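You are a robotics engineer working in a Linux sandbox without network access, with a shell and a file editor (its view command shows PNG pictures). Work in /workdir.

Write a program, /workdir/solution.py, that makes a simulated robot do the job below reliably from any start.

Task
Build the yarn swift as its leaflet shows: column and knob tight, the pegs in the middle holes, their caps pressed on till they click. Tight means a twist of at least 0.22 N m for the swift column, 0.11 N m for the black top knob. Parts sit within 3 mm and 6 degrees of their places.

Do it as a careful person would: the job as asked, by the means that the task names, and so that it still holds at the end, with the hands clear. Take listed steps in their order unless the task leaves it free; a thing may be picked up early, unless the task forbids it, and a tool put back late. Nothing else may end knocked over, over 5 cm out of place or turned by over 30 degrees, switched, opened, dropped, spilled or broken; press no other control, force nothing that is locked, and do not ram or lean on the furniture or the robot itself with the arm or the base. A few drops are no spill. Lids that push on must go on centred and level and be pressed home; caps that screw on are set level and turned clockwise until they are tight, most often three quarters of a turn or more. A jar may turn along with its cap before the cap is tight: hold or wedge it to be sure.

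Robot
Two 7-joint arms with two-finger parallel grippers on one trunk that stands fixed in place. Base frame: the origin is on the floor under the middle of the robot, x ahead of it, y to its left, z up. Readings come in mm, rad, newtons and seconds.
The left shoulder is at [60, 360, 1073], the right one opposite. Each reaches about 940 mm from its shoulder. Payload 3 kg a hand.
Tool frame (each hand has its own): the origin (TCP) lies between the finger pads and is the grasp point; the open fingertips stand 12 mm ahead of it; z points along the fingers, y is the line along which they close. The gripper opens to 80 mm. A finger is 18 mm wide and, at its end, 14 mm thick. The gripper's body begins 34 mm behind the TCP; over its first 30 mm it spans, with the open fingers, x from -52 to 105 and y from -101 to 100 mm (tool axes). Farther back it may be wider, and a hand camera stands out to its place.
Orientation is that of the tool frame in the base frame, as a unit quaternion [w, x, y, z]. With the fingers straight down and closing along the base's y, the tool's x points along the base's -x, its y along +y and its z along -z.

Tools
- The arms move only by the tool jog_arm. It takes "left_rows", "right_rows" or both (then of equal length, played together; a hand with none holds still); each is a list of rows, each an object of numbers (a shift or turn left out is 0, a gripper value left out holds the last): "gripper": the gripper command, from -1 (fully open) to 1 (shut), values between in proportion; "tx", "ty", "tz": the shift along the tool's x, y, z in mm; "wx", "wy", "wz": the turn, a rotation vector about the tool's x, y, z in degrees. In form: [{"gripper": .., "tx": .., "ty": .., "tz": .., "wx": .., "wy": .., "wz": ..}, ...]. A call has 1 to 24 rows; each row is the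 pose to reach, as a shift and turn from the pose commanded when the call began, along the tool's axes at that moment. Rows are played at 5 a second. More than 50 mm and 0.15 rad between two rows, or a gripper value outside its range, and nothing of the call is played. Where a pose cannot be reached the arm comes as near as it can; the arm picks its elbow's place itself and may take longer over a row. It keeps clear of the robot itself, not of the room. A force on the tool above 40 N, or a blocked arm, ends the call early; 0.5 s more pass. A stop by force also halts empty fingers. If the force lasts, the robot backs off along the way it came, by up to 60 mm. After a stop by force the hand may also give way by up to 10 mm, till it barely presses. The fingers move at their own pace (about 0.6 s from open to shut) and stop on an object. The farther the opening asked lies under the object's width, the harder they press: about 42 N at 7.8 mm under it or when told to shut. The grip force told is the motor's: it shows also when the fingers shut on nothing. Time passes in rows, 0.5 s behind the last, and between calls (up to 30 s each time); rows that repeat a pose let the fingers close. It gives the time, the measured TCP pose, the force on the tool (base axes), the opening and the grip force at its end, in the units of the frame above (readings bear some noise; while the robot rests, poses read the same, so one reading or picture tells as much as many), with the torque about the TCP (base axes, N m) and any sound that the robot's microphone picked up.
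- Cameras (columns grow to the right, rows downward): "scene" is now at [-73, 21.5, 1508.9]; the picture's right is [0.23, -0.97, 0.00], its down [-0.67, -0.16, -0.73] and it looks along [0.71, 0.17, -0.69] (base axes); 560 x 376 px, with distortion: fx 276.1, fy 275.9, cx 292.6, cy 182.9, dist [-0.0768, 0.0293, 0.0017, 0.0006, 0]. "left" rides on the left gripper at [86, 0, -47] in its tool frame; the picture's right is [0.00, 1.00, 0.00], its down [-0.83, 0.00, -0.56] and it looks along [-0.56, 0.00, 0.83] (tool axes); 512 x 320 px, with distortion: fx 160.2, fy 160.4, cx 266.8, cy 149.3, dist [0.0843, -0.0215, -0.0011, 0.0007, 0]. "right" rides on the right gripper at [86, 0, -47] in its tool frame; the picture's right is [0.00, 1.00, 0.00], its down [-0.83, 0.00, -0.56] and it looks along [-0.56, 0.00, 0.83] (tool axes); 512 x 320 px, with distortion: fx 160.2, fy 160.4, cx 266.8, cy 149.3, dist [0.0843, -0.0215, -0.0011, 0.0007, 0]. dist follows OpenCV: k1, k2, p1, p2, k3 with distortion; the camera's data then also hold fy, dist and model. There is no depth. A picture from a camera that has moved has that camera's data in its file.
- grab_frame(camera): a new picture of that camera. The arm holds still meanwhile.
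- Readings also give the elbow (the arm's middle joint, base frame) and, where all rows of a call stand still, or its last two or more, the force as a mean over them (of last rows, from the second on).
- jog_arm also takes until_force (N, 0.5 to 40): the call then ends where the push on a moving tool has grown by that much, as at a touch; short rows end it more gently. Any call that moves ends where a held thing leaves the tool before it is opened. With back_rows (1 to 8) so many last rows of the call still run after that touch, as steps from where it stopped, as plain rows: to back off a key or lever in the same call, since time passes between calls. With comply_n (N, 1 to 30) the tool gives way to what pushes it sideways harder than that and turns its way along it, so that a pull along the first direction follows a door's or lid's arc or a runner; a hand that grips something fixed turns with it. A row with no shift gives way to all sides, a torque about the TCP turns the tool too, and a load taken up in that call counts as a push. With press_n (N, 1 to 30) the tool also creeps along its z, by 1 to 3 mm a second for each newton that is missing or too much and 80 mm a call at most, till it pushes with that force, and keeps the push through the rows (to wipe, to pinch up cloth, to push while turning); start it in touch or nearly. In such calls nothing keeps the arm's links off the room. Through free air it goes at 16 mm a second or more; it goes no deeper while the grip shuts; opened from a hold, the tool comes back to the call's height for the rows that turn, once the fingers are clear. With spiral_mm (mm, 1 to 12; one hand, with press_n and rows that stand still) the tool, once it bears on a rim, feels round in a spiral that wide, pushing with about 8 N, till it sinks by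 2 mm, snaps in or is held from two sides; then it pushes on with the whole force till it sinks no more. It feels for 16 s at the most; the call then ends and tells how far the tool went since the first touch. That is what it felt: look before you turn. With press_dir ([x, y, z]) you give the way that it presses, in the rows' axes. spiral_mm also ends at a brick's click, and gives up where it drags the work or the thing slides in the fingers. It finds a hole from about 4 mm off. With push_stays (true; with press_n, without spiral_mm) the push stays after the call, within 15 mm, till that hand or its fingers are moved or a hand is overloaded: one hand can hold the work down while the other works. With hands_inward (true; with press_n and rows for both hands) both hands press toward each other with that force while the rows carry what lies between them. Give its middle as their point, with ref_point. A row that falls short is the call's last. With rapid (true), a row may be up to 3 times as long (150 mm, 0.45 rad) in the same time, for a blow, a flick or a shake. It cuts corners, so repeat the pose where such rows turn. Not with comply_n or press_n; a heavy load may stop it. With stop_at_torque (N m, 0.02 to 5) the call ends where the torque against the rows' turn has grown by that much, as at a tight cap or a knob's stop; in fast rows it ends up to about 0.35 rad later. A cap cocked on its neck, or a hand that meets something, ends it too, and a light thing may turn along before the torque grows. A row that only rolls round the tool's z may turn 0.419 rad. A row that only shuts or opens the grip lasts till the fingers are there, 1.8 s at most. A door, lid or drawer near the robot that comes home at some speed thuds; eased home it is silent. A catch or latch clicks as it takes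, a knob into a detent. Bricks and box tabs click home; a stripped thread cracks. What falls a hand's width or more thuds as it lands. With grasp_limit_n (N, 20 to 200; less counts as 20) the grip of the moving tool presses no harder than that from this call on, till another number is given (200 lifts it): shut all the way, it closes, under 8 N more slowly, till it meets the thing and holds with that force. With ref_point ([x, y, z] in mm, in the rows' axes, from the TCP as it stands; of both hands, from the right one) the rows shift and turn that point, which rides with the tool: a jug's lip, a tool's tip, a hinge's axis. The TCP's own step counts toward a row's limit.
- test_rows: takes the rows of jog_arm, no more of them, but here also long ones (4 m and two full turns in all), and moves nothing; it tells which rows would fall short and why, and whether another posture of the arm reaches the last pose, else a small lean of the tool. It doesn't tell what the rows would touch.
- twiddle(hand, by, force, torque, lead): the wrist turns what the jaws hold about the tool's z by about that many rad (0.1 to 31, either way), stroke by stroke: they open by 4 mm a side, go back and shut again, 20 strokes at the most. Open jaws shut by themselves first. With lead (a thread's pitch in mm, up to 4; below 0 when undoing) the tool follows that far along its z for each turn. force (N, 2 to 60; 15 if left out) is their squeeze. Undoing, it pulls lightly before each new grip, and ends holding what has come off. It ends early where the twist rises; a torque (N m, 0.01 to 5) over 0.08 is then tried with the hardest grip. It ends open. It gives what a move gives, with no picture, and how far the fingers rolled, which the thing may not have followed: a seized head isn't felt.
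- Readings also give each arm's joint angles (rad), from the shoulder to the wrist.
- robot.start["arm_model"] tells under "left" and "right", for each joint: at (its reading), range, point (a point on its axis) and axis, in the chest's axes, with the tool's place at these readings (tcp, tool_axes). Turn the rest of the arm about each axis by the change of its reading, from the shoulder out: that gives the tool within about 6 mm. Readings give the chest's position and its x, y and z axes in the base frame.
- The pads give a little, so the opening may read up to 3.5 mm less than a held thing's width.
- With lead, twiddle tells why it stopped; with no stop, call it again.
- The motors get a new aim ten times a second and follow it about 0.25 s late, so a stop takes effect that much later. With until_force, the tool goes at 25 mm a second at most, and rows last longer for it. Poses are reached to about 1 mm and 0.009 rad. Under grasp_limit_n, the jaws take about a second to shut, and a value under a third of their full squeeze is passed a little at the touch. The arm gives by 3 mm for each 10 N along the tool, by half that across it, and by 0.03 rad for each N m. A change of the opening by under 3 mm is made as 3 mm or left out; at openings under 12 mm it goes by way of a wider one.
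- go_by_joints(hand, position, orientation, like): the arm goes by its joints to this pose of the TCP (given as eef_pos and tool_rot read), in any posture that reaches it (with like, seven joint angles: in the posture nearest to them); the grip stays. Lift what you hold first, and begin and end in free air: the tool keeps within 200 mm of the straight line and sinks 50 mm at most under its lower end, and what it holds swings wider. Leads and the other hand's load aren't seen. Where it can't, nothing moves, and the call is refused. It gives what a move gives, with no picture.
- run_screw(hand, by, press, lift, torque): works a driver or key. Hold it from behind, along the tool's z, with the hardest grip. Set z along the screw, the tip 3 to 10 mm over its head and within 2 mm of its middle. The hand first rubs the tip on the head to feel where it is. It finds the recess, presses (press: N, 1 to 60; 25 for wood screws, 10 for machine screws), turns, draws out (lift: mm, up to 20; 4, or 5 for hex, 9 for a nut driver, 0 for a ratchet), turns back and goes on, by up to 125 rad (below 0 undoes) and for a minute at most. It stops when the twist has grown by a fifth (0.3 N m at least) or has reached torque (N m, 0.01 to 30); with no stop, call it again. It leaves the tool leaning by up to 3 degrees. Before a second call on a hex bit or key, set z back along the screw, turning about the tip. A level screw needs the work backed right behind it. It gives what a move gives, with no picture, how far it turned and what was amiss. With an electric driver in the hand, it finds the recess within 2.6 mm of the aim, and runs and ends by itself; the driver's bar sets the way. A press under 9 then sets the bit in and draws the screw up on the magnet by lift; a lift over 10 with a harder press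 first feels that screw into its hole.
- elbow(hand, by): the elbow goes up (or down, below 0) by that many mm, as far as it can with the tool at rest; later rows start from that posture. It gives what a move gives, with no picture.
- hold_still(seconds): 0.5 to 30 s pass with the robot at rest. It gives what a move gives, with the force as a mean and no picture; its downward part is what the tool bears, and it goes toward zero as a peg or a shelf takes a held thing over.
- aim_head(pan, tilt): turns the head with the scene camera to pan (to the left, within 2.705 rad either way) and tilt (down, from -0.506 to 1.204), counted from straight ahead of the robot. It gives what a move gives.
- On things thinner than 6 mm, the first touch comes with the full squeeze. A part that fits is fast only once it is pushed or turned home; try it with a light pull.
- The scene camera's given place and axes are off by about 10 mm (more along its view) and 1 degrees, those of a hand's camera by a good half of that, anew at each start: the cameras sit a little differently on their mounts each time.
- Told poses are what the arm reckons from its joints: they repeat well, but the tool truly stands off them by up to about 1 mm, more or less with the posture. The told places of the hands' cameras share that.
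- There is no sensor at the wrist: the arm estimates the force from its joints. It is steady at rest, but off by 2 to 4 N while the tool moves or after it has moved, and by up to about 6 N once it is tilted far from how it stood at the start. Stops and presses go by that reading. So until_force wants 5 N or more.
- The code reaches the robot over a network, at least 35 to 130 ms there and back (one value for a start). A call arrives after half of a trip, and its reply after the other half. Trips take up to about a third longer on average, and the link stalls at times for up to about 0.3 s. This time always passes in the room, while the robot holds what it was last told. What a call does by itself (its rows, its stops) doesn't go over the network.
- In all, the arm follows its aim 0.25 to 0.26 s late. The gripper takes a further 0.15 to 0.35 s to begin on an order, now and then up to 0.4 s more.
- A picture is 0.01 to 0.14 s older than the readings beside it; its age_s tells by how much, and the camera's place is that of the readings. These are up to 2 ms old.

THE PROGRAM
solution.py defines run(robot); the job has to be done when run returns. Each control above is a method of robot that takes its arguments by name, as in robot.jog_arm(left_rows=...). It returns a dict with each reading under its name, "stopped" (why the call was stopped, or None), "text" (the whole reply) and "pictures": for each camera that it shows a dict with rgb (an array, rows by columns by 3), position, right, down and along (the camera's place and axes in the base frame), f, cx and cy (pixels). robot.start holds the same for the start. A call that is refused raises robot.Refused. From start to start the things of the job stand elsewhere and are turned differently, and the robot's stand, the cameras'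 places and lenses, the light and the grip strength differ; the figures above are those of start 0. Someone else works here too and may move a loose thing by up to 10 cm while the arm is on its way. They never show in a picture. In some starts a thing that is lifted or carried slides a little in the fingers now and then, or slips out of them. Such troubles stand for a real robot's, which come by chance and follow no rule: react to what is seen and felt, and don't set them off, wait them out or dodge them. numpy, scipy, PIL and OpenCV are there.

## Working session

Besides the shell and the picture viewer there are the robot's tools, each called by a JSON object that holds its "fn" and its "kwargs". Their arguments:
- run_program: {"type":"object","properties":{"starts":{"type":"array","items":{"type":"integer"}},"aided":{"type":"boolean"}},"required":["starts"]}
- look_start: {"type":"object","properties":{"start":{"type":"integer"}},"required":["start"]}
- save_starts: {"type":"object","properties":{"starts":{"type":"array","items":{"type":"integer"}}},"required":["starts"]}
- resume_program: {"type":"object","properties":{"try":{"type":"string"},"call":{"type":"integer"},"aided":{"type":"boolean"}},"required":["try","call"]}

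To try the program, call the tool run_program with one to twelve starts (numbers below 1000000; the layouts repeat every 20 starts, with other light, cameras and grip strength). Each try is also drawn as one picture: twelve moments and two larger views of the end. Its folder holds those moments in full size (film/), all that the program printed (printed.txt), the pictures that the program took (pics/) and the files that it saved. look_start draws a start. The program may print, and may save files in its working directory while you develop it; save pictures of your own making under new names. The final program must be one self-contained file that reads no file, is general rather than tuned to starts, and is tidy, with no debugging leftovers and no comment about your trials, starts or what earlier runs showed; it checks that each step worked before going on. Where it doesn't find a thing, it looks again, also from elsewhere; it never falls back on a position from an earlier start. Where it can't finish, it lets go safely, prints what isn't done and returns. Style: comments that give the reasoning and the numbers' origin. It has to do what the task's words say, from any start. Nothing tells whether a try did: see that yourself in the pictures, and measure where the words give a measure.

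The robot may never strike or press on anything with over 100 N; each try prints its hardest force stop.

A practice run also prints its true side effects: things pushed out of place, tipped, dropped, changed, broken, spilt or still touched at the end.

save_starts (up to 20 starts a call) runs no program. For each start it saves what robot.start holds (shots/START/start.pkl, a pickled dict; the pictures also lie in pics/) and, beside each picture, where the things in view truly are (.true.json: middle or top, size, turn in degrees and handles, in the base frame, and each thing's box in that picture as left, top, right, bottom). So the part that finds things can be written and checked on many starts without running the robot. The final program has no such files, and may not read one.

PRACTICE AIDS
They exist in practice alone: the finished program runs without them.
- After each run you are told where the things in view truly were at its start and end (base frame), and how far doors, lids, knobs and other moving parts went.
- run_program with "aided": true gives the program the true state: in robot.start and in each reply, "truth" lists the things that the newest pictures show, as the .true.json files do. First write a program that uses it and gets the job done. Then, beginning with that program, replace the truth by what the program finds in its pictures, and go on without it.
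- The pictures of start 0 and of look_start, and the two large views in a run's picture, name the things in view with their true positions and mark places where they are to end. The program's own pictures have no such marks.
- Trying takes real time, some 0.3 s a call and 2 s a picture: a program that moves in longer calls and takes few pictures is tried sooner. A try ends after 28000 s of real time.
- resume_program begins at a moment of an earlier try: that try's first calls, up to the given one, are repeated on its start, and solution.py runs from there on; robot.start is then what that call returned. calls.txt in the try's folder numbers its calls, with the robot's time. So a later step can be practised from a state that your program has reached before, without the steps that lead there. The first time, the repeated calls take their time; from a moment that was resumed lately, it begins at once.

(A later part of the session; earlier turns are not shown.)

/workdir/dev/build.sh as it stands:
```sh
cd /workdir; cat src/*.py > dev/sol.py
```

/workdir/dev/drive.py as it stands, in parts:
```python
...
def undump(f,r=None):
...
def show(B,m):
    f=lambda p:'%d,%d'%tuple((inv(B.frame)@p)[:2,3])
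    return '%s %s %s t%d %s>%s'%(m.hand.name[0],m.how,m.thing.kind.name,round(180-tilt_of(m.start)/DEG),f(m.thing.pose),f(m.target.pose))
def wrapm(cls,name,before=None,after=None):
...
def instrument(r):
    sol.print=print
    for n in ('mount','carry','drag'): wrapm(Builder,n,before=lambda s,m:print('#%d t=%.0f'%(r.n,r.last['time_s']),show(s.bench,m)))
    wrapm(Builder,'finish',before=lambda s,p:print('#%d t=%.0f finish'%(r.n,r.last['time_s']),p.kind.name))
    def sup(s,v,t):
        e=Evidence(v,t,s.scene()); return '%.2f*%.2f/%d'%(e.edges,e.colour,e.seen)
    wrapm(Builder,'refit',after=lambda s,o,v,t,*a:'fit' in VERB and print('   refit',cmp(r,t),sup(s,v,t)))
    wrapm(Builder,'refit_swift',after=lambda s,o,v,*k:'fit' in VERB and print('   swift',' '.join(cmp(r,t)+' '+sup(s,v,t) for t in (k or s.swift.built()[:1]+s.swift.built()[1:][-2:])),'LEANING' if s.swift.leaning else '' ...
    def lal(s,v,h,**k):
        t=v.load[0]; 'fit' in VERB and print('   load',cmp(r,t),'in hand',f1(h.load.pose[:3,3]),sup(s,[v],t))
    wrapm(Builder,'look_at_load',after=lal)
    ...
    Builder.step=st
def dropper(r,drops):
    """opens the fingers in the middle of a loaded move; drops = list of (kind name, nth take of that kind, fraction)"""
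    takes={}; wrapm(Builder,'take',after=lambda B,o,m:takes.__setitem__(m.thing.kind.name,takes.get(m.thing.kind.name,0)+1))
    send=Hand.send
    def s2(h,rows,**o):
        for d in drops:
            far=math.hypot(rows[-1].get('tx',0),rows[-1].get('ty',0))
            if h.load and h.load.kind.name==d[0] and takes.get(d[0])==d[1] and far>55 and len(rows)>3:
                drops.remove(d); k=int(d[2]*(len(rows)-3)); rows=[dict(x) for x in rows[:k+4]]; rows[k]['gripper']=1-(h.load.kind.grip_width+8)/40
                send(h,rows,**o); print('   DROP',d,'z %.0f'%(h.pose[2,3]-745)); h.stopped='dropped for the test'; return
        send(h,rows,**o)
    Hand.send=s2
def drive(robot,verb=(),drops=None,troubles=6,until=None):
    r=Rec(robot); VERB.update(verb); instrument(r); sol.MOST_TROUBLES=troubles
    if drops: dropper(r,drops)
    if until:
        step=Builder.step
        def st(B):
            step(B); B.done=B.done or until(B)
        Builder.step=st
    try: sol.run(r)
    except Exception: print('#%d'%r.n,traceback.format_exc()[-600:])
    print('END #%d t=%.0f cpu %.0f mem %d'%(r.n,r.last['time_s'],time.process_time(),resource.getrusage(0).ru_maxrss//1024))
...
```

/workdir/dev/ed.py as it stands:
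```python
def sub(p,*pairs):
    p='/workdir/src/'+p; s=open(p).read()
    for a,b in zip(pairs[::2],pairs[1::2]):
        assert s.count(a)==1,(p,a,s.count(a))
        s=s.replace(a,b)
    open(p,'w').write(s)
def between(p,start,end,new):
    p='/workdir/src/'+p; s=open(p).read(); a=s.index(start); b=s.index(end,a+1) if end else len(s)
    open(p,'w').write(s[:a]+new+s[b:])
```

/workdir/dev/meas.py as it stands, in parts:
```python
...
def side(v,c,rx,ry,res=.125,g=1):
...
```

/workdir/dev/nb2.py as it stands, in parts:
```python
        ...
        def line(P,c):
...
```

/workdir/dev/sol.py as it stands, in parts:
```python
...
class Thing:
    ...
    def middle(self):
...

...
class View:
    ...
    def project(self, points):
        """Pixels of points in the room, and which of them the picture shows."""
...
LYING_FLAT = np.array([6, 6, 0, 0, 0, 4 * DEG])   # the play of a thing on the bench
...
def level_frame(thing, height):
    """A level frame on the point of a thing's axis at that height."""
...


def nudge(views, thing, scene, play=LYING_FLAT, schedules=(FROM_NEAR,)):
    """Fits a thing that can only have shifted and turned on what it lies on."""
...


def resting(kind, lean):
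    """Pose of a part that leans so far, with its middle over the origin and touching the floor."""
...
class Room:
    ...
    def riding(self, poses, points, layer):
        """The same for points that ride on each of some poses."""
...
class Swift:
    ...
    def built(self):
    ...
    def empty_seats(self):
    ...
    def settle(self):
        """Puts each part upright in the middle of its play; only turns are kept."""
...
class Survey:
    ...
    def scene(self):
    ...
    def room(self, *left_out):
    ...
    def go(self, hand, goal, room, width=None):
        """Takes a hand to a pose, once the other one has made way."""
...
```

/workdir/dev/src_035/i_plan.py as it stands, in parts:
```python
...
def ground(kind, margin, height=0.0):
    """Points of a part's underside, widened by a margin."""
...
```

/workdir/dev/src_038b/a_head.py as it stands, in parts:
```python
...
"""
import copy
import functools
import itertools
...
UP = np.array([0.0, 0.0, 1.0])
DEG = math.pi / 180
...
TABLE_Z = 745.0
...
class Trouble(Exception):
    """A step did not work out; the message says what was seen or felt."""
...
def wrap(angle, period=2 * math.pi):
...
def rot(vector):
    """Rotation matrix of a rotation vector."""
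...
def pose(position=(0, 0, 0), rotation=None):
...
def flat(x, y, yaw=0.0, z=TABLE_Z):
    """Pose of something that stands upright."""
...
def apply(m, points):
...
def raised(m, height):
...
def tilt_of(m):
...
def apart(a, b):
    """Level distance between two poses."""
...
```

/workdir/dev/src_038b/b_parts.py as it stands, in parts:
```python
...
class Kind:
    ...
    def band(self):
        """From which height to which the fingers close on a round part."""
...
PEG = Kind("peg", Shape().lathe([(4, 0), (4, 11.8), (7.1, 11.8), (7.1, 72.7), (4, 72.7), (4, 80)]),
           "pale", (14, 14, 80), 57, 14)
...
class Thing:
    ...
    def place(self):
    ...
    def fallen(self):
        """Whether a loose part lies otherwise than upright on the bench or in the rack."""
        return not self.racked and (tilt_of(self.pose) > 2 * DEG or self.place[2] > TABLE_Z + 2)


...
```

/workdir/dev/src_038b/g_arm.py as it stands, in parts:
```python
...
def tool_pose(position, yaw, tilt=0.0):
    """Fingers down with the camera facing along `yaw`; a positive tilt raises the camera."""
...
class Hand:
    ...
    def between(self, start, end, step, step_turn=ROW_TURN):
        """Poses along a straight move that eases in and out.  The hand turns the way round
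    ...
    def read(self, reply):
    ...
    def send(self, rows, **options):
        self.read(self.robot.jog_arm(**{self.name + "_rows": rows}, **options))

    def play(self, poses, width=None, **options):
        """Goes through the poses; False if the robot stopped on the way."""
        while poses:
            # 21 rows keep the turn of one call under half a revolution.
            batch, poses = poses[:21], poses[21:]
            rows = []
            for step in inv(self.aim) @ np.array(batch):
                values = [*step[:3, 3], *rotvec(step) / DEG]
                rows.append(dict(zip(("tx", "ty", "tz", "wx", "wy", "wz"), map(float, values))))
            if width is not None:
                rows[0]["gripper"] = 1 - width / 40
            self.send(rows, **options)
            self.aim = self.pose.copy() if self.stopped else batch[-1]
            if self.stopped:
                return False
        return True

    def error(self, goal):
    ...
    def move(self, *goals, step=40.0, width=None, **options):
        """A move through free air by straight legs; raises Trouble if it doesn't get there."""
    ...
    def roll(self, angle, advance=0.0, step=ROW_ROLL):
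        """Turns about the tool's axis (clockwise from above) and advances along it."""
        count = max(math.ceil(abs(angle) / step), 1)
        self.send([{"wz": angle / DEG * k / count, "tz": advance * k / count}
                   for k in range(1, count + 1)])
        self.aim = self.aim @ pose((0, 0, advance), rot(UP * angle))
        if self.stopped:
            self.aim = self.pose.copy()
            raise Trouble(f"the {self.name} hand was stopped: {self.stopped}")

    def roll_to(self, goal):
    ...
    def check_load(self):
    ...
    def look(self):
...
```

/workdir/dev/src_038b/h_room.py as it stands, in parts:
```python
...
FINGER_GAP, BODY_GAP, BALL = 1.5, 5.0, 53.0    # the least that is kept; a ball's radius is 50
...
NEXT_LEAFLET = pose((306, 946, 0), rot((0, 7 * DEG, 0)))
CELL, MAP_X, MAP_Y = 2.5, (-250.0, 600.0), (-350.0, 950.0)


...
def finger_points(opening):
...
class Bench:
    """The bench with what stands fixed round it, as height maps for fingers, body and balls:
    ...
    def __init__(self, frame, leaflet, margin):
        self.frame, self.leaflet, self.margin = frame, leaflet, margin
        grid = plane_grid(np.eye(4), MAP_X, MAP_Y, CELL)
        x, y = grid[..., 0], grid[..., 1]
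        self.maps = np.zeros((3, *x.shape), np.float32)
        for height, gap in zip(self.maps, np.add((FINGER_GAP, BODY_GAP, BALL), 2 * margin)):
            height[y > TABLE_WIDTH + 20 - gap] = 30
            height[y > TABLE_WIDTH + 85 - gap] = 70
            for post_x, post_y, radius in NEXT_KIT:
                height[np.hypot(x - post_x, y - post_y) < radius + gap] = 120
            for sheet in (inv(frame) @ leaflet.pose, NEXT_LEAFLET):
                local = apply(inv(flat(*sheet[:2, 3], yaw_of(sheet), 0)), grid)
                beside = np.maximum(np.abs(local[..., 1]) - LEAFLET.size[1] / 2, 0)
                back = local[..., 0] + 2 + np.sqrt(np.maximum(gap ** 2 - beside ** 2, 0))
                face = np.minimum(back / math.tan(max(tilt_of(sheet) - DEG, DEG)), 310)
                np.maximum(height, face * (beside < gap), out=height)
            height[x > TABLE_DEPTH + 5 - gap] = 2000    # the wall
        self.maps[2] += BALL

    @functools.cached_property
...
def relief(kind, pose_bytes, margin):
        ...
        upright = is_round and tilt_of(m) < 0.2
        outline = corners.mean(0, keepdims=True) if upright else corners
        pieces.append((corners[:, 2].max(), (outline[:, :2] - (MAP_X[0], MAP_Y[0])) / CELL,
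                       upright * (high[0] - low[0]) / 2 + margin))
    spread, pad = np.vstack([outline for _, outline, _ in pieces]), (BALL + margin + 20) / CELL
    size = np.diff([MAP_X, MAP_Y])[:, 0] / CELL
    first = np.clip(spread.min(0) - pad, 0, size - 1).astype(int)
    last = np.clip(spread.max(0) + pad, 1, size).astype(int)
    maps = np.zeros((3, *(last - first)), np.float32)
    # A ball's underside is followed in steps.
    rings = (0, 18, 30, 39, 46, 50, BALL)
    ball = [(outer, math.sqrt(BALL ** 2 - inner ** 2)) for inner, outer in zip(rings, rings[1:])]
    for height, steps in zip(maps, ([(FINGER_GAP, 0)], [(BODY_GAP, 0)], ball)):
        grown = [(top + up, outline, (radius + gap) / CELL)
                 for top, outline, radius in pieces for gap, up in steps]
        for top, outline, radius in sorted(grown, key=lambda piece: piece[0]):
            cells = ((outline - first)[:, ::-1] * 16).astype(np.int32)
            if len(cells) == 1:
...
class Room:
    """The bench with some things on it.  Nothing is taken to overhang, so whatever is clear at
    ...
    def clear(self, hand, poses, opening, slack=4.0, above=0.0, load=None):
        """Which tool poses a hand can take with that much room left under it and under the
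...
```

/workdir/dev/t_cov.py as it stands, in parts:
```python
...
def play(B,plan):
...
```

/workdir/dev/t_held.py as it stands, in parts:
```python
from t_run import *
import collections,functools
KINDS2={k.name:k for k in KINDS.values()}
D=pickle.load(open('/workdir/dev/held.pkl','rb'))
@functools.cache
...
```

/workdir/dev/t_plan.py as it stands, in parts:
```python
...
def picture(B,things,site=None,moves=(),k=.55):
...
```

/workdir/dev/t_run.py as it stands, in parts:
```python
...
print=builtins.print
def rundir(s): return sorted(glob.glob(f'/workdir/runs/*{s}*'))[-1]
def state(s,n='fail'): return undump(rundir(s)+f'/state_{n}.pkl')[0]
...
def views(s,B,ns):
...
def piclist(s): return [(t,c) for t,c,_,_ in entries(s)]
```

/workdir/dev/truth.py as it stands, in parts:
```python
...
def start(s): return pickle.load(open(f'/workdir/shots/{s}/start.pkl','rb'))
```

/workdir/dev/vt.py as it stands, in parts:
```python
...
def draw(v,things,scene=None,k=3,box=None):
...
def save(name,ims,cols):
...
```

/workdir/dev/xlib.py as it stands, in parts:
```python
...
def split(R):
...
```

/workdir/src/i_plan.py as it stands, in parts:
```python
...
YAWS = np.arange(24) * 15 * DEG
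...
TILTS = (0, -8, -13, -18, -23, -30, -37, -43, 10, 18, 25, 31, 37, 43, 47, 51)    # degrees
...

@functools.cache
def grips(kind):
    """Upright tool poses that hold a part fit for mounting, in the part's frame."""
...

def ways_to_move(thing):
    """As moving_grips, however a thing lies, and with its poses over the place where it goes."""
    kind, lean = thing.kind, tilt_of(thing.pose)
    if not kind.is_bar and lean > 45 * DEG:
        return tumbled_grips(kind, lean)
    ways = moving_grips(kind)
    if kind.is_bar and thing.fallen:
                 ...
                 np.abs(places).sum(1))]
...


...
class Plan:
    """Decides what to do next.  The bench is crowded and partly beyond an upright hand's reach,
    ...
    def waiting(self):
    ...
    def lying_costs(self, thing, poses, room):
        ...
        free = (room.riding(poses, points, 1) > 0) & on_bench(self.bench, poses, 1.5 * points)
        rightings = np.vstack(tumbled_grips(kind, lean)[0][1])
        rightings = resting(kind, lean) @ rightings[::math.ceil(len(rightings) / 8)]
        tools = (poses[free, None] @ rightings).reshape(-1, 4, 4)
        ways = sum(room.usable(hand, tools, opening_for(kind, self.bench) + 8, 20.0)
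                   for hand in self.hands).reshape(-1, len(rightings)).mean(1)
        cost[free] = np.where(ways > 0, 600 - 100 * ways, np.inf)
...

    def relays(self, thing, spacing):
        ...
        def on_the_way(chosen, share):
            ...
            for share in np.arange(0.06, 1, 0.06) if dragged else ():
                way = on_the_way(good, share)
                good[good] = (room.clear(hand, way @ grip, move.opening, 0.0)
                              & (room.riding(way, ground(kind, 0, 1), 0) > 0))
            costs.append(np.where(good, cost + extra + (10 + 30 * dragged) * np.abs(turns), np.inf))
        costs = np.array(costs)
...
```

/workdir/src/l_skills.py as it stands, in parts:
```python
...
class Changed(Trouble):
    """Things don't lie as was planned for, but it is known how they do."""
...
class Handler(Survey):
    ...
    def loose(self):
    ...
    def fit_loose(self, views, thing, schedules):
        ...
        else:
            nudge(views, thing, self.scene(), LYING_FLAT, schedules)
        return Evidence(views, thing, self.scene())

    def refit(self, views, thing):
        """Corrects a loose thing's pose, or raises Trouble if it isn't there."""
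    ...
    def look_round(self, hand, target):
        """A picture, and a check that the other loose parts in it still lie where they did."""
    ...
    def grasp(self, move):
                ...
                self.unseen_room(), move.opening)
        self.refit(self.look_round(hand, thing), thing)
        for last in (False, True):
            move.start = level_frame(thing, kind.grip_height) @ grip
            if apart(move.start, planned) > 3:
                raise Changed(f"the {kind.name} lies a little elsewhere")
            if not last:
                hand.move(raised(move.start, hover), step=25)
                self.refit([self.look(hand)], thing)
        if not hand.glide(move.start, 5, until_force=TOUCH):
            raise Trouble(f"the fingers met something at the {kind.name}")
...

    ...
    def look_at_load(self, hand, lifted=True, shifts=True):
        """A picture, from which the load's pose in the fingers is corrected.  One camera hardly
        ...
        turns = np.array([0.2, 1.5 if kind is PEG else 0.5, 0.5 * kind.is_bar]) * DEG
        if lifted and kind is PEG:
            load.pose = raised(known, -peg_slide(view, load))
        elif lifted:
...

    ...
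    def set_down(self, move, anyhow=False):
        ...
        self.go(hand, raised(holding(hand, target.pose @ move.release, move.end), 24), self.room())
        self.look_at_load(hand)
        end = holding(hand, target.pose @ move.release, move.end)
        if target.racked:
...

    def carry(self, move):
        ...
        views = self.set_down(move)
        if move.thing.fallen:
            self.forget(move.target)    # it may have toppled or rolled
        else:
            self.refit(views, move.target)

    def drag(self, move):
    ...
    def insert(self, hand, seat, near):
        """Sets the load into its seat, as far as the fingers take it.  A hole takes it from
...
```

```bash
cd /workdir; sed -n '/^#114 t=/,/^#131/p' runs/039_start183/out.txt | cut -c1-150; sed -n '/^#181 t=/,/^#198/p' runs/039_start191/out.txt | cut -c1-150;  sed -n '/^#303 t=/,/^#320/p' runs/039_start185/out.txt | cut -c1-150; sed -n '/^#176 t=/,/^#189 TR/p' runs/039_start189/out.txt | cut -c1-150; cat src/d_fit.py | sed -n 60,190p
```

```text
#114 t=243 l shift peg t0 54,235>164,329
   refit peg d[0.3 -0.6 7.0] t90/90 0.72*0.95/103
   refit peg d[0.9 -0.9 7.0] t90/90 0.69*0.94/186
   load peg d[0.5 0.0 7.5] t88/90 in hand [-14.9 0.1 7.0] 0.62*0.90/192
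   load peg d[-3.2 1.5 36.9] t89/106 in hand [-14.3 -0.1 0.1] 0.19*0.42/191
#131 TROUBLE the peg met something on its way down
#181 t=379 l carry peg t13 83,433>150,69
   refit peg d[0.0 0.6 8.0] t90/90 0.67*0.85/97
   refit peg d[0.3 0.9 8.0] t90/90 0.63*0.70/146
   load peg d[1.2 2.1 7.6] t91/90 in hand [-52.2 0.2 19.1] 0.52*0.59/92
   load peg d[0.8 0.7 25.7] t2/1 in hand [-25.1 0.4 12.3] 0.19*0.16/160
#198 TROUBLE the peg met something on its way down
#303 t=610 r carry green cap t18 288,124>290,110
   refit green d[0.1 1.0 17.8] t180/180 0.54*0.91/56
   refit green d[3.2 1.5 17.8] t180/180 0.45*0.89/89
#310 t=627 r carry green cap t18 292,124>290,110
   refit green d[0.1 0.7 17.8] t180/180 0.56*0.92/56
#313 t=631 r carry green cap t18 289,124>290,110
   refit green d[0.3 1.2 17.8] t180/180 0.58*0.90/55
   refit green d[4.0 2.4 17.8] t180/180 0.47*0.88/88
#317 t=636 r carry green cap t18 292,125>290,110
   refit green d[-0.0 1.4 17.8] t180/180 0.57*0.91/56
#320 t=640 r carry green cap t18 288,124>290,110
#176 t=350 l carry green cap t18 64,196>49,190
   refit green d[0.6 -0.2 17.8] t180/180 0.55*0.93/55
   refit green d[3.5 -0.6 17.8] t180/180 0.50*0.87/91
   load green d[3.5 -0.8 17.8] t180/180 in hand [1.4 0.1 -2.6] 0.47*0.78/48
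   load green d[-0.5 1.9 21.3] t116/115 in hand [3.1 0.2 -4.5] 0.83*0.65/48
     !#189 stopped in row 9: the force on the tool passed its limit at 40 N (the readings [] z 38 op 23.0
#189 TROUBLE the green cap met something on its way down
        """The picture along a short line out through each sample."""
        line = self.uv[:, None] + steps[:, None] * self.normal[:, None]
        along = (self.normal[:, ::-1] * (1, -1))[:, None]
        return sum(self.view.sample(line + k * along, image) for k in (-1, 0, 1)) / 3

    def measure(self, reach):
        """How far out of the drawn outline the picture's edge lies, and a weight for that.
        From afar the edge is where the part's colour ends; near by, it is the steepest change."""
        if reach > 3 and self.colour:
            steps = np.arange(-reach - 3, reach + 3.01, 0.5)
            total = np.cumsum(self.profiles(steps, self.view.likeness(self.colour)), 1)
            change = (2 * total[:, 5:-5] - total[:, :-10] - total[:, 10:]).clip(0) / 5
            steps, faint = steps[5:-5] + 0.25, 0.3
            change *= (self.coloured & ~self.marked)[:, None]
        else:
            steps = np.arange(-reach - 1, reach + 1.01, 0.25)
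            profile = self.profiles(steps)
            change = np.linalg.norm(profile[:, 6:] - profile[:, :-6], axis=2)
            steps, faint = steps[3:-3], 6 + 0.12 * profile.mean((1, 2))
        middle = change[:, 1:-1]
        peak = (middle >= change[:, :-2]) & (middle > change[:, 2:])
        best = (middle * peak * np.exp(-0.5 * (steps[1:-1] / (0.8 * reach)) ** 2)).argmax(1)
        rows = np.arange(len(best))
        a, b, c = (change[rows, best + k] for k in range(3))
        between = np.clip((a - c) / (a - 2 * b + c - 1e-6), -2, 2) * (steps[1] - steps[0]) / 2
        return steps[best + 1] + between, peak[rows, best] * b ** 2 / (b ** 2 + faint ** 2)


class Evidence:
    """How well the pictures bear a thing out, from 0 to 1: by edges where it ends and by its
    colour just inside them.  `seen` is how many pixels of its outline they should show."""

    def __init__(self, views, thing, scene):
        edges = colour = self.seen = 0.0
        for view in views:
            outline = Outline(view, thing, scene)
            if len(outline.uv):
                # Near views count more: they show more pixels of it.
                share = view.lens[0] / np.linalg.norm(outline.points - view.camera[:3, 3], axis=1)
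                offset, weight = outline.measure(2)
                inside = outline.profiles(np.array([-1.8]), view.likeness(outline.colour))[:, 0]
                edges += share @ (weight * np.exp(-0.5 * (offset / 0.8) ** 2))
                colour += share @ np.where(outline.coloured, inside, 0.7)
                self.seen += share.sum()
        self.edges, self.colour = edges / (self.seen + 4), colour / (self.seen + 4)
        self.score = self.edges * self.colour

    def denies(self, least=0.27):
        """Glare and shade can spoil the colour, so this goes by the edges alone.  They come to
        0.4 or more where a thing is, and mostly to under 0.25 where it is not."""
        return self.seen > 20 and self.edges < least


def tint(views, thing, scene):
    """How much of a thing's colour shows just inside its outline; a coarser test."""
    inside = [outline.profiles(np.array([-3.0]), outline.view.likeness(outline.colour))[:, 0]
              for outline in (Outline(view, thing, scene) for view in views) if len(outline.uv)]
    return np.concatenate([[0], *inside]).mean()


def best_fit(views, groups, scene, play, schedules, starts=({},)):
    """Tries several series of reaches, from several starting poses, and keeps the fit that the
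    pictures bear out best.  The first try is the likeliest and wins a near tie."""
    known = {thing: thing.pose for thing in itertools.chain(*groups)}
    best, best_merit = None, -1.0
    for start, reaches in itertools.product(starts, schedules):
        put(known | start)
        adjust(views, groups, scene, play, reaches=reaches)
        found = [Evidence(views, thing, scene) for thing in known if thing.present]
        merit = sum(e.score + 0.5 * e.edges for e in found)
        if merit > best_merit:
            best, best_merit = {thing: thing.pose for thing in known}, merit + 0.04 * (best is None)
    put(best)


def put(poses):
    for thing, m in poses.items():
        thing.pose = m


def moved(m, step, frame):
    """A pose after a shift and turn given in some frame."""
    return frame @ pose(step[:3], rot(step[3:])) @ inv(frame) @ m


def levers(outline, frame):
    """Outward motion of the outline's pixels for each shift and turn in a frame."""
    push = np.einsum("ni,nij->nj", outline.normal, outline.slope) @ frame[:3, :3]
    return np.hstack([push, np.cross(apply(inv(frame), outline.points), push)])


def adjust(views, groups, scene, play, hand=None, reaches=(3, 2, 2, 1.5)):
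    """Moves rigid groups of things till their outlines lie on the pictures' edges.  `play` is
    how far each may be off, as three shifts and three turns in its first thing's frame; groups
    may lie within each other.  With a hand, its camera's mount is fitted as well."""
    mount_play = np.array([6, 6, 6, DEG, DEG, DEG]) * (hand is not None)
    # The last unknown is how much blur fattens every outline, in pixels.
    scale = np.concatenate([*np.broadcast_to(play, (len(groups), 6)), mount_play, [0.15]])
    things = [thing for thing in dict.fromkeys(itertools.chain(*groups)) if thing.present]
    total = np.zeros(len(scale))
    for reach in reaches:
        rows, offsets, weights = [np.zeros((0, len(scale)))], [[]], [[]]
        for view, thing in itertools.product(views, things):
            outline = Outline(view, thing, scene)
            if len(outline.uv):
                row = np.ones((len(outline.uv), len(scale)))
                for k, group in enumerate(groups):
                    frame = group[0].pose
                    row[:, 6 * k:6 * k + 6] = levers(outline, frame) if thing in group else 0
                row[:, -7:-1] = -levers(outline, view.camera) * (view.hand is hand)
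                offset, weight = outline.measure(reach)
                rows.append(row * scale)
                offsets.append(offset)
                weights.append(weight)
        rows, offsets, weights = map(np.concatenate, (rows, offsets, weights))
        total[-1], step = 0, np.zeros(len(scale))
        for spread in (reach, reach / 2, reach / 4, reach / 4):
            # Edges scatter by about 0.2 px, but neighbours err alike: 0.5 px allows for that.
            weight = weights / (1 + ((offsets - rows @ step) / spread) ** 2) ** 2 / 0.5 ** 2
            normal = (rows.T * weight) @ rows + np.eye(len(scale))
            step = np.linalg.solve(normal, rows.T @ (weight * offsets) - total)
        total += step
        step *= scale
        for k, group in enumerate(groups):
            frame = group[0].pose
            for thing in group:
                thing.pose = moved(thing.pose, step[6 * k:6 * k + 6], frame)
        if hand is not None:
            hand.mount = moved(hand.mount, step[-7:-1], hand.mount)
            for view in views:
                view.remount()
```

```bash
cd /workdir; head -3 runs/039_start189/calls.txt | cut -c1-300; grep -nE "^ *(18[6-9]|190)\b" runs/039_start189/calls.txt | cut -c1-420; grep -h "40 N" runs/038_*/out.txt | cut -c1-160 | head; cat > /tmp/d2.py <<'EOF'
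from t_run import *
B=undump(rundir('039_start189')+'/state_176.pkl')[0]
import t_plan
ims=[]
for s,ns in (('039_start189',(188,)),('039_start185',(308,309)),('039_start183',(449,))):
    B=undump(sorted(glob.glob(rundir(s)+'/state_*.pkl'),key=lambda f:abs(int(f.split('_')[-1][:-4])-ns[0]+8))[0])[0]
    L=[t for t,c in piclist(s) if ns[0]-3<=t<=ns[-1]]; print(s,L)
    for v in views(s,B,L[-len(ns):]): ims.append(draw(v,[t for t in B.things if t.fallen],B.scene(),k=2)[100:560,200:850])
save('a',ims,2)
EOF
cd dev; OMP_NUM_THREADS=1 python3 - < /tmp/d2.py; tail -2 vt.py
```

```text
1 2.5 s jog_arm
2 4.7 s jog_arm
3 4.8 s grab_frame
186:186 361.3 s jog_arm
187:187 365.7 s jog_arm
188:188 365.7 s grab_frame
189:189 368.3 s jog_arm
190:190 370.1 s jog_arm
The column takes a twist of 0.40 N m.
     !#420 stopped in row 1: the force on the tool passed its limit at 40 N (the readings [] z 13 op 36.3
     !#46 stopped in row 1: the force on the tool passed its limit at 40 N (the readings [] z 14 op 32.2
     !#147 stopped in row 1: the force on the tool passed its limit at 40 N (the reading [] z 13 op 22.6
039_start189 [188]
039_start185 [308]
039_start183 []
FLAT=np.array([5,5,0,0,0,3*DEG])
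def mount_err(h): return np.r_[h.mount[:3,3]-NOMINAL_MOUNT[:3,3],rotvec(inv(NOMINAL_MOUNT)@h.mount)/DEG]Traceback (most recent call last):
  File "<stdin>", line 9, in <module>
  File "/workdir/dev/vt.py", line 41, in save
    cv2.imwrite('/workdir/view/'+name,W[...,::-1])
    ~~~~~~~~~~~^^^^^^^^^^^^^^^^^^^^^^^^^^^^^^^^^^^
cv2.error: OpenCV(4.12.0) /io/opencv/modules/imgcodecs/src/loadsave.cpp:1051: error: (-2:Unspecified error) could not find a writer for the specified extension in function 'imwrite_'
```

View /workdir/view/a.png

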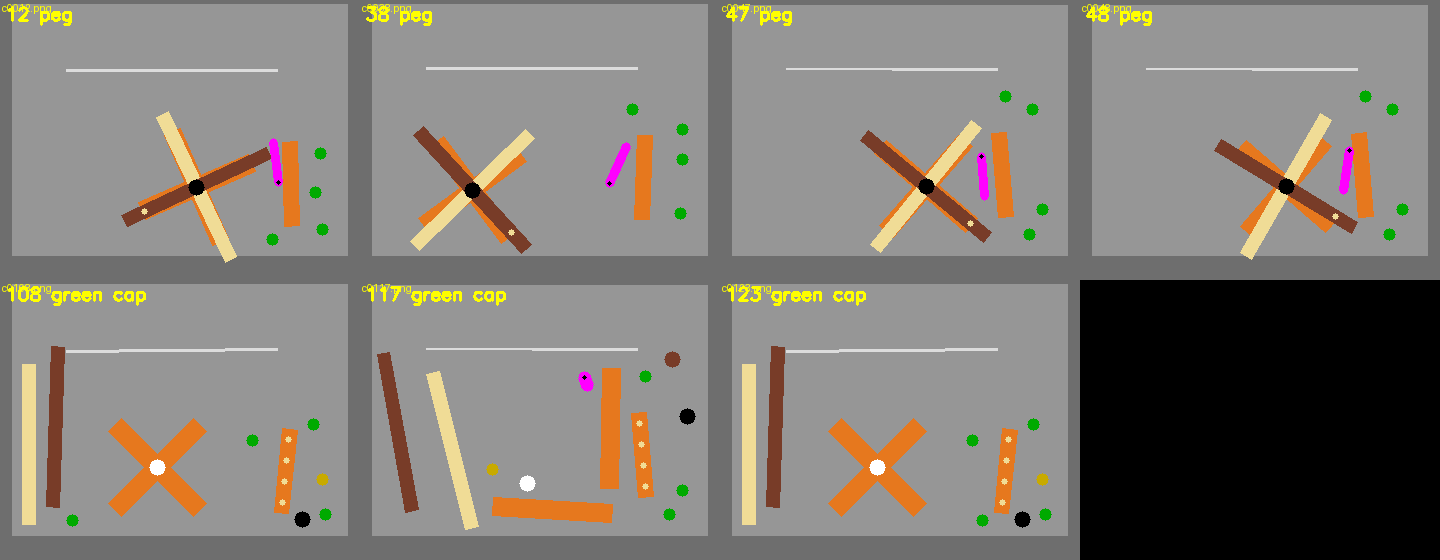

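```bash
cd /workdir/dev; cat > /tmp/d2.py <<'EOF'
from t_run import *
ims=[]
for s,st,ns in (('039_start185',303,(305,310)),('039_start183',444,(446,450))):
    B=state(s,st); L=[t for t,c in piclist(s) if ns[0]<=t<=ns[-1]]; print(s,L)
    t=[t for t in B.things if t.fallen][0]
    for v in views(s,B,L):
        uv=v.project(t.middle[None])[0][0]; im=draw(v,[t],B.scene(),k=5); x,y=(uv*5).astype(int); ims.append(im[max(y-200,0):y+200,max(x-220,0):x+220])
save('a.png',ims,3)
EOF
OMP_NUM_THREADS=1 python3 - < /tmp/d2.py
```

```text
039_start185 [308, 310]
039_start183 [450]
```

View /workdir/view/a.png

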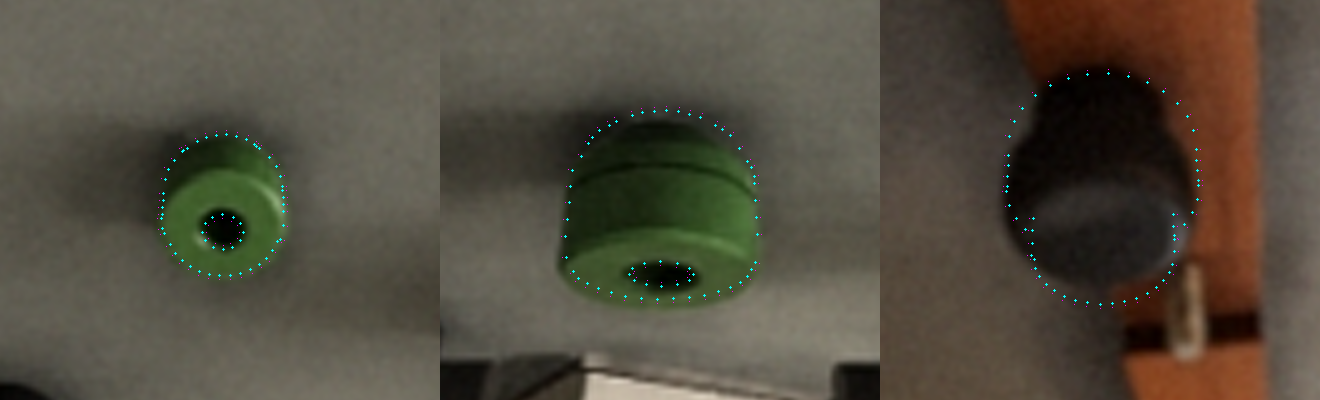

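```bash
cd /workdir/dev; cat > /tmp/e4.py <<'EOF'
from ed import *
between('i_plan.py','@functools.cache\ndef tumbled_grips','def ways_to_move','''def rightings(kind, lean, inner):
    """The ways to turn a tumbled part that is held with the tool tilted by `inner` to its axis:
    a name for the way, its cost and the lean that is left.  Close to the bench the hand tilts
    from -15 to 47 degrees, but to -47 with its camera beyond the edge.  Up to 37 degrees a part
    rights itself, unless it is a peg; one that is upside down is first laid on its side."""
    most = 80 if kind.size[2] > 50 else 47
    for goal, least in itertools.product((0, 90) if lean > 110 * DEG else (0,), (-15, -47)):
        last = np.clip(inner / DEG - math.copysign(goal, inner), least, most)
        left = last - inner / DEG
        if abs(left) - goal <= (8 if goal else 0 if kind is PEG else 37):
            yield ("carry", goal, last < -15), 3 * abs(left) - 2 * goal, left * DEG


@functools.cache
def tumbled_grips(kind, lean):
    """Ways to take a round part that lies on its side or upside down.  It is righted by a hand
    that is tilted one way to take it and the other way to let it go.  Where there is no room for
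    that, it is first shifted as it lies."""
    low, high, rest = kind.band[0] + 4, kind.band[1] - 4, resting(kind, lean)
    ways = collections.defaultdict(list)
    for z, tilt, turn in itertools.product({high, low, min(max(kind.grip_height, low), high)},
                                           np.multiply(TILTS, DEG),
                                           range(24) if lean == math.pi else (0, 12)):
        corner = np.array([-9 * np.sign(tilt), 0, 12])    # the fingertip's lowest one
        sunk = -apply(tool_pose((0, 0, 0), 0, tilt), corner)[2]
        share = max(1 - (apply(rest, z * UP)[2] - 1.5) / sunk, 0)
        inner = wrap(tilt + (lean if turn == 12 else -lean))
        grip = tool_pose(z * UP, YAWS[turn], inner) @ pose(-share * corner)
        cost = abs(tilt) / DEG + abs(z - kind.grip_height)
        ways["shift", "across"].append((grip[None], cost, rest))
        for name, extra, left in rightings(kind, lean, inner):
            release = resting(kind, left) @ flat(0, 0, -YAWS[turn], 0)
            tips = apply(release @ grip, finger_points(kind.grip_width))[:, 2].min()
            ways[name].append((grip[None], cost + extra, raised(release, max(1.5 - tips, 0))))
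    for yaw, tilt in itertools.product(YAWS[6::12], TILTS if kind.size[2] < 50 else ()):
        grip = inv(rest) @ tool_pose(Thing(kind, rest).middle + 4 * UP, yaw, tilt * DEG)
        ways["shift", "by its ends"].append((grip[None], 30 + abs(tilt), rest))
    return [(name[0], *zip(*found)) for name, found in ways.items()]


''')
sub('a_head.py','import copy\n','import collections\nimport copy\n')
sub('i_plan.py','''        rightings = np.vstack(tumbled_grips(kind, lean)[0][1])
        rightings = resting(kind, lean) @ rightings[::math.ceil(len(rightings) / 8)]
        tools = (poses[free, None] @ rightings).reshape(-1, 4, 4)
''','''        takes = np.vstack([grip for how, styles, *_ in tumbled_grips(kind, lean)
                           for grip in styles if how == "carry"])
        takes = resting(kind, lean) @ takes[::math.ceil(len(takes) / 8)]
        tools = (poses[free, None] @ takes).reshape(-1, 4, 4)
''','''.reshape(-1, len(rightings)).mean(1)''','''.reshape(-1, len(takes)).mean(1)''')
sub('h_room.py','''        self.maps[2] += BALL
''','''        self.maps[1][x < -BODY_GAP - 2 * margin] = DEEP    # nothing stands in front of the bench
        self.maps[2] += BALL
''','''    maps = np.zeros((3, *(last - first)), np.float32)
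''','''    maps = np.full((3, *(last - first)), DEEP, np.float32)
''','''CELL, MAP_X, MAP_Y = 2.5, (-250.0, 600.0), (-350.0, 950.0)
''','''CELL, MAP_X, MAP_Y, DEEP = 2.5, (-250.0, 600.0), (-350.0, 950.0), -80.0
''','''        self.maps[1][x < -BODY_GAP - 2 * margin] = DEEP    # nothing stands in front of the bench
''','''        # The gripper's body may hang down in front of the bench.
        self.maps[1][(x < -BODY_GAP - 2 * margin) & (self.maps[1] == 0)] = DEEP
''')
sub('g_arm.py','''        self.read(self.robot.jog_arm(**{self.name + "_rows": rows}, **options))
''','''        self.read(self.robot.jog_arm(**{self.name + "_rows": rows}, **options))
        if self.stopped:
            self.aim = self.pose.copy()
''','''            self.aim = self.pose.copy() if self.stopped else batch[-1]
            if self.stopped:
                return False
''','''            if self.stopped:
                return False
            self.aim = batch[-1]
''','''        self.aim = self.aim @ pose((0, 0, advance), rot(UP * angle))
        if self.stopped:
            self.aim = self.pose.copy()
            raise Trouble(f"the {self.name} hand was stopped: {self.stopped}")
''','''        if self.stopped:
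            raise Trouble(f"the {self.name} hand was stopped: {self.stopped}")
        self.aim = self.aim @ pose((0, 0, advance), rot(UP * angle))
''')
sub('l_skills.py','''            nudge(views, thing, self.scene(), LYING_FLAT, schedules)
''','''            rise = 1.5 * thing.fallen * (len(views) > 1)    # it is less sure what that lies on
            nudge(views, thing, self.scene(), LYING_FLAT + (0, 0, rise, 0, 0, 0), schedules)
''','''        self.refit(self.look_round(hand, thing), thing)
        for last in (False, True):
            move.start = level_frame(thing, kind.grip_height) @ grip
            if apart(move.start, planned) > 3:
                raise Changed(f"the {kind.name} lies a little elsewhere")
            if not last:
                hand.move(raised(move.start, hover), step=25)
                self.refit([self.look(hand)], thing)
''','''        views, room = self.look_round(hand, thing), Room(self.bench.tight, self.room(thing).things)
        for last in (False, True):
            self.refit(views, thing)
            move.start = level_frame(thing, kind.grip_height) @ grip
            move.start[2, 3] = planned[2, 3]
            off = apart(move.start, planned)
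            if off > 6 or off > 3 and not room.clear(hand, move.start[None], move.opening, 2.0)[0]:
                raise Changed(f"the {kind.name} lies a little elsewhere")
            if not last:
                hand.move(raised(move.start, hover), step=25)
                views = views * thing.fallen + [self.look(hand)]
''','''        if lifted and kind is PEG:
''','''        if lifted and kind is PEG and view.tool[2, 2] < -0.99:
''','''        self.look_at_load(hand)
        end = holding''','''        if move.thing.fallen:
            hand.check_load()
        else:
            self.look_at_load(hand)
        end = holding''')
sub('b_parts.py','''        return not self.racked and (tilt_of(self.pose) > 2 * DEG or self.place[2] > TABLE_Z + 2)
''','''        return bool(not self.racked
                    and (tilt_of(self.pose) > 2 * DEG or self.place[2] > TABLE_Z + 2))
''')
EOF
python3 - < /tmp/e4.py; ./build.sh; python3 lint.py; cat > t_noway.py <<'EOF'
from t_cov import *
import t_plan
ims=[]
for f in sys.argv[1:]:
    B=undump(f)[0]; B.swift.settle(); loose=B.loose(); B.bench=Bench(B.bench.frame,B.bench.leaflet,2.0); t0=time.time()
    plan=Plan(B.bench,B.hands,[x for x in B.things if x not in loose],loose,B.swift.empty_seats()); ok,out,plan=play(B,plan)
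    print(f[-22:],ok,''.join(out),[(t.kind.name,round(tilt_of(t.pose)/DEG)) for t in plan.waiting()],'%.0fs'%(time.time()-t0),flush=True)
    if not ok:
        im=t_plan.picture(B.bench,[x for x in plan.fixed+plan.loose if tilt_of(x.pose)<.7],None,k=.5); P=lambda p:tuple(((np.array([695,510])-apply(inv(B.bench.frame),p)[[1,0]])*.5).astype(int).tolist())
        for x in plan.loose:
            if tilt_of(x.pose)>.7: cv2.line(im,P(x.place),P(apply(x.pose,(0,0,x.kind.size[2]))),(255,0,255),int(x.kind.size[0]/2)); cv2.circle(im,P(x.place),2,(0,0,0),-1)
        cv2.imwrite('/workdir/view/c0_%s.png'%f[-17:-4].replace('/',''),im[...,::-1])
EOF
export OMP_NUM_THREADS=1; rm -f ../view/c0*.png; F=(../runs/039_*/noway*); echo ${F[@]} | sed 's/..\/runs\/039_start//g'; (timeout 570 python3 t_noway.py ${F[@]:0:3} > /tmp/a.txt 2>&1 & timeout 570 python3 t_noway.py ${F[@]:5} > /tmp/b.txt 2>&1; wait); cat /tmp/a.txt /tmp/b.txt;  python3 mont.py /workdir/view/a.png 4 1 0 ../view/c0*.png
```

```text
undefined ['self']
unused []
unused methods []
unknown attrs set()
180/noway_165.pkl 182/noway_72.pkl 184/noway_212.pkl 184/noway_253.pkl 184/noway_295.pkl 185/noway_662.pkl 188/noway_208.pkl 190/noway_311.pkl
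start180/noway_165.pkl False ccdc. [('cross foot', 0), ('dark arm', 0), ('green cap', 0), ('green cap', 126)] 13s
_start182/noway_72.pkl False ccccc.c [('cross foot', 0), ('pale arm', 0), ('dark arm', 0), ('peg', 90)] 32s
start184/noway_212.pkl False ccc. [('cross foot', 0), ('column', 90), ('dark arm', 0)] 9s
start185/noway_662.pkl False ccC [('studded foot', 0), ('cross foot', 0), ('dark arm', 0), ('peg', 90), ('peg', 90), ('green cap', 0)] 15s
start188/noway_208.pkl True ccdccc.Cd....d........... [] 13s
start190/noway_311.pkl False cccc.d....d.......... [('green cap', 77)] 12s
```

View /workdir/view/a.png

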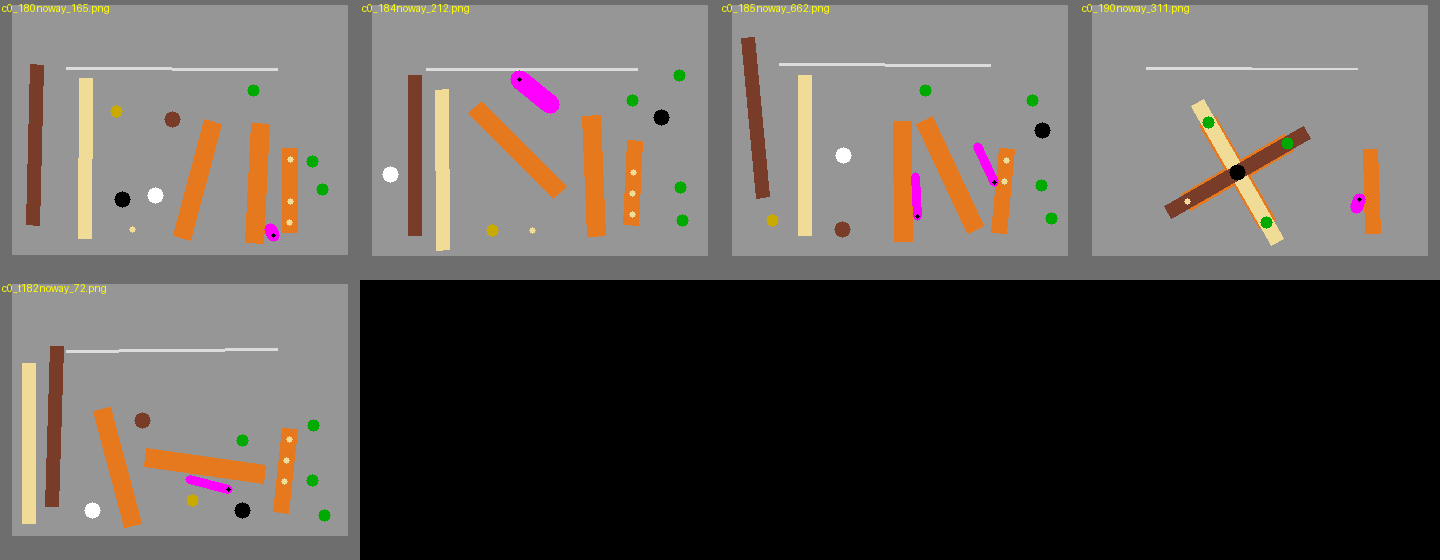

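```bash
cd /workdir/dev; cat > /tmp/e5.py <<'EOF'
from ed import *
sub('i_plan.py','''                way = on_the_way(good, share)
                good[good] = (room.clear(hand, way @ grip, move.opening, 0.0)
                              & (room.riding(way, ground(kind, 0, 1), 0) > 0))
''','''                # At first the bar may still be touching something.
                way, points = on_the_way(good, share), ground(kind, -5 * (share < 0.2), 1)
                good[good] = (room.clear(hand, way @ grip, move.opening, 0.0)
                              & (room.riding(way, points, 0) > 0))
''')
EOF
python3 - < /tmp/e5.py; ./build.sh; python3 - <<'EOF'
s=open('drive.py').read()
s=s.replace('''takes={}; wrapm(Builder,'take',after=lambda B,o,m:takes.__setitem__(m.thing.kind.name,takes.get(m.thing.kind.name,0)+1))''','''takes={}
    def count(B,o,m):
        k=m.thing.kind; takes[k.name]=takes.get(k.name,0)+1
        if by_seat: takes[k.name]=(m.how=='mount')*(1+sum(p.kind is k for p in B.swift.built()))
    wrapm(Builder,'take',after=count)''').replace('def dropper(r,drops):','def dropper(r,drops,by_seat=False):').replace('if drops: dropper(r,drops)','if drops: dropper(r,drops,True)').replace("for n in ('mount','carry','drag'):","for n in ('mount','carry','drag','lift'):").replace("f(m.thing.pose),f(m.target.pose))","f(m.thing.pose),f(m.target.pose if m.target else m.end))")
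open('drive.py','w').write(s)
EOF
cat > ../solution.py <<'EOF'
import sys,os,numpy as np
sys.path.insert(0,'/workdir/dev')
from drive import drive
def run(robot):
    rng=np.random.default_rng(int(os.getcwd().split('start')[-1]))
    drive(robot, verb=('fit','feel'), drops=[('peg',4,rng.uniform(0,1)),('green cap',4,rng.uniform(0,1))], troubles=8)
EOF
python3 -c "import drive"
```

```text
(no output)
```

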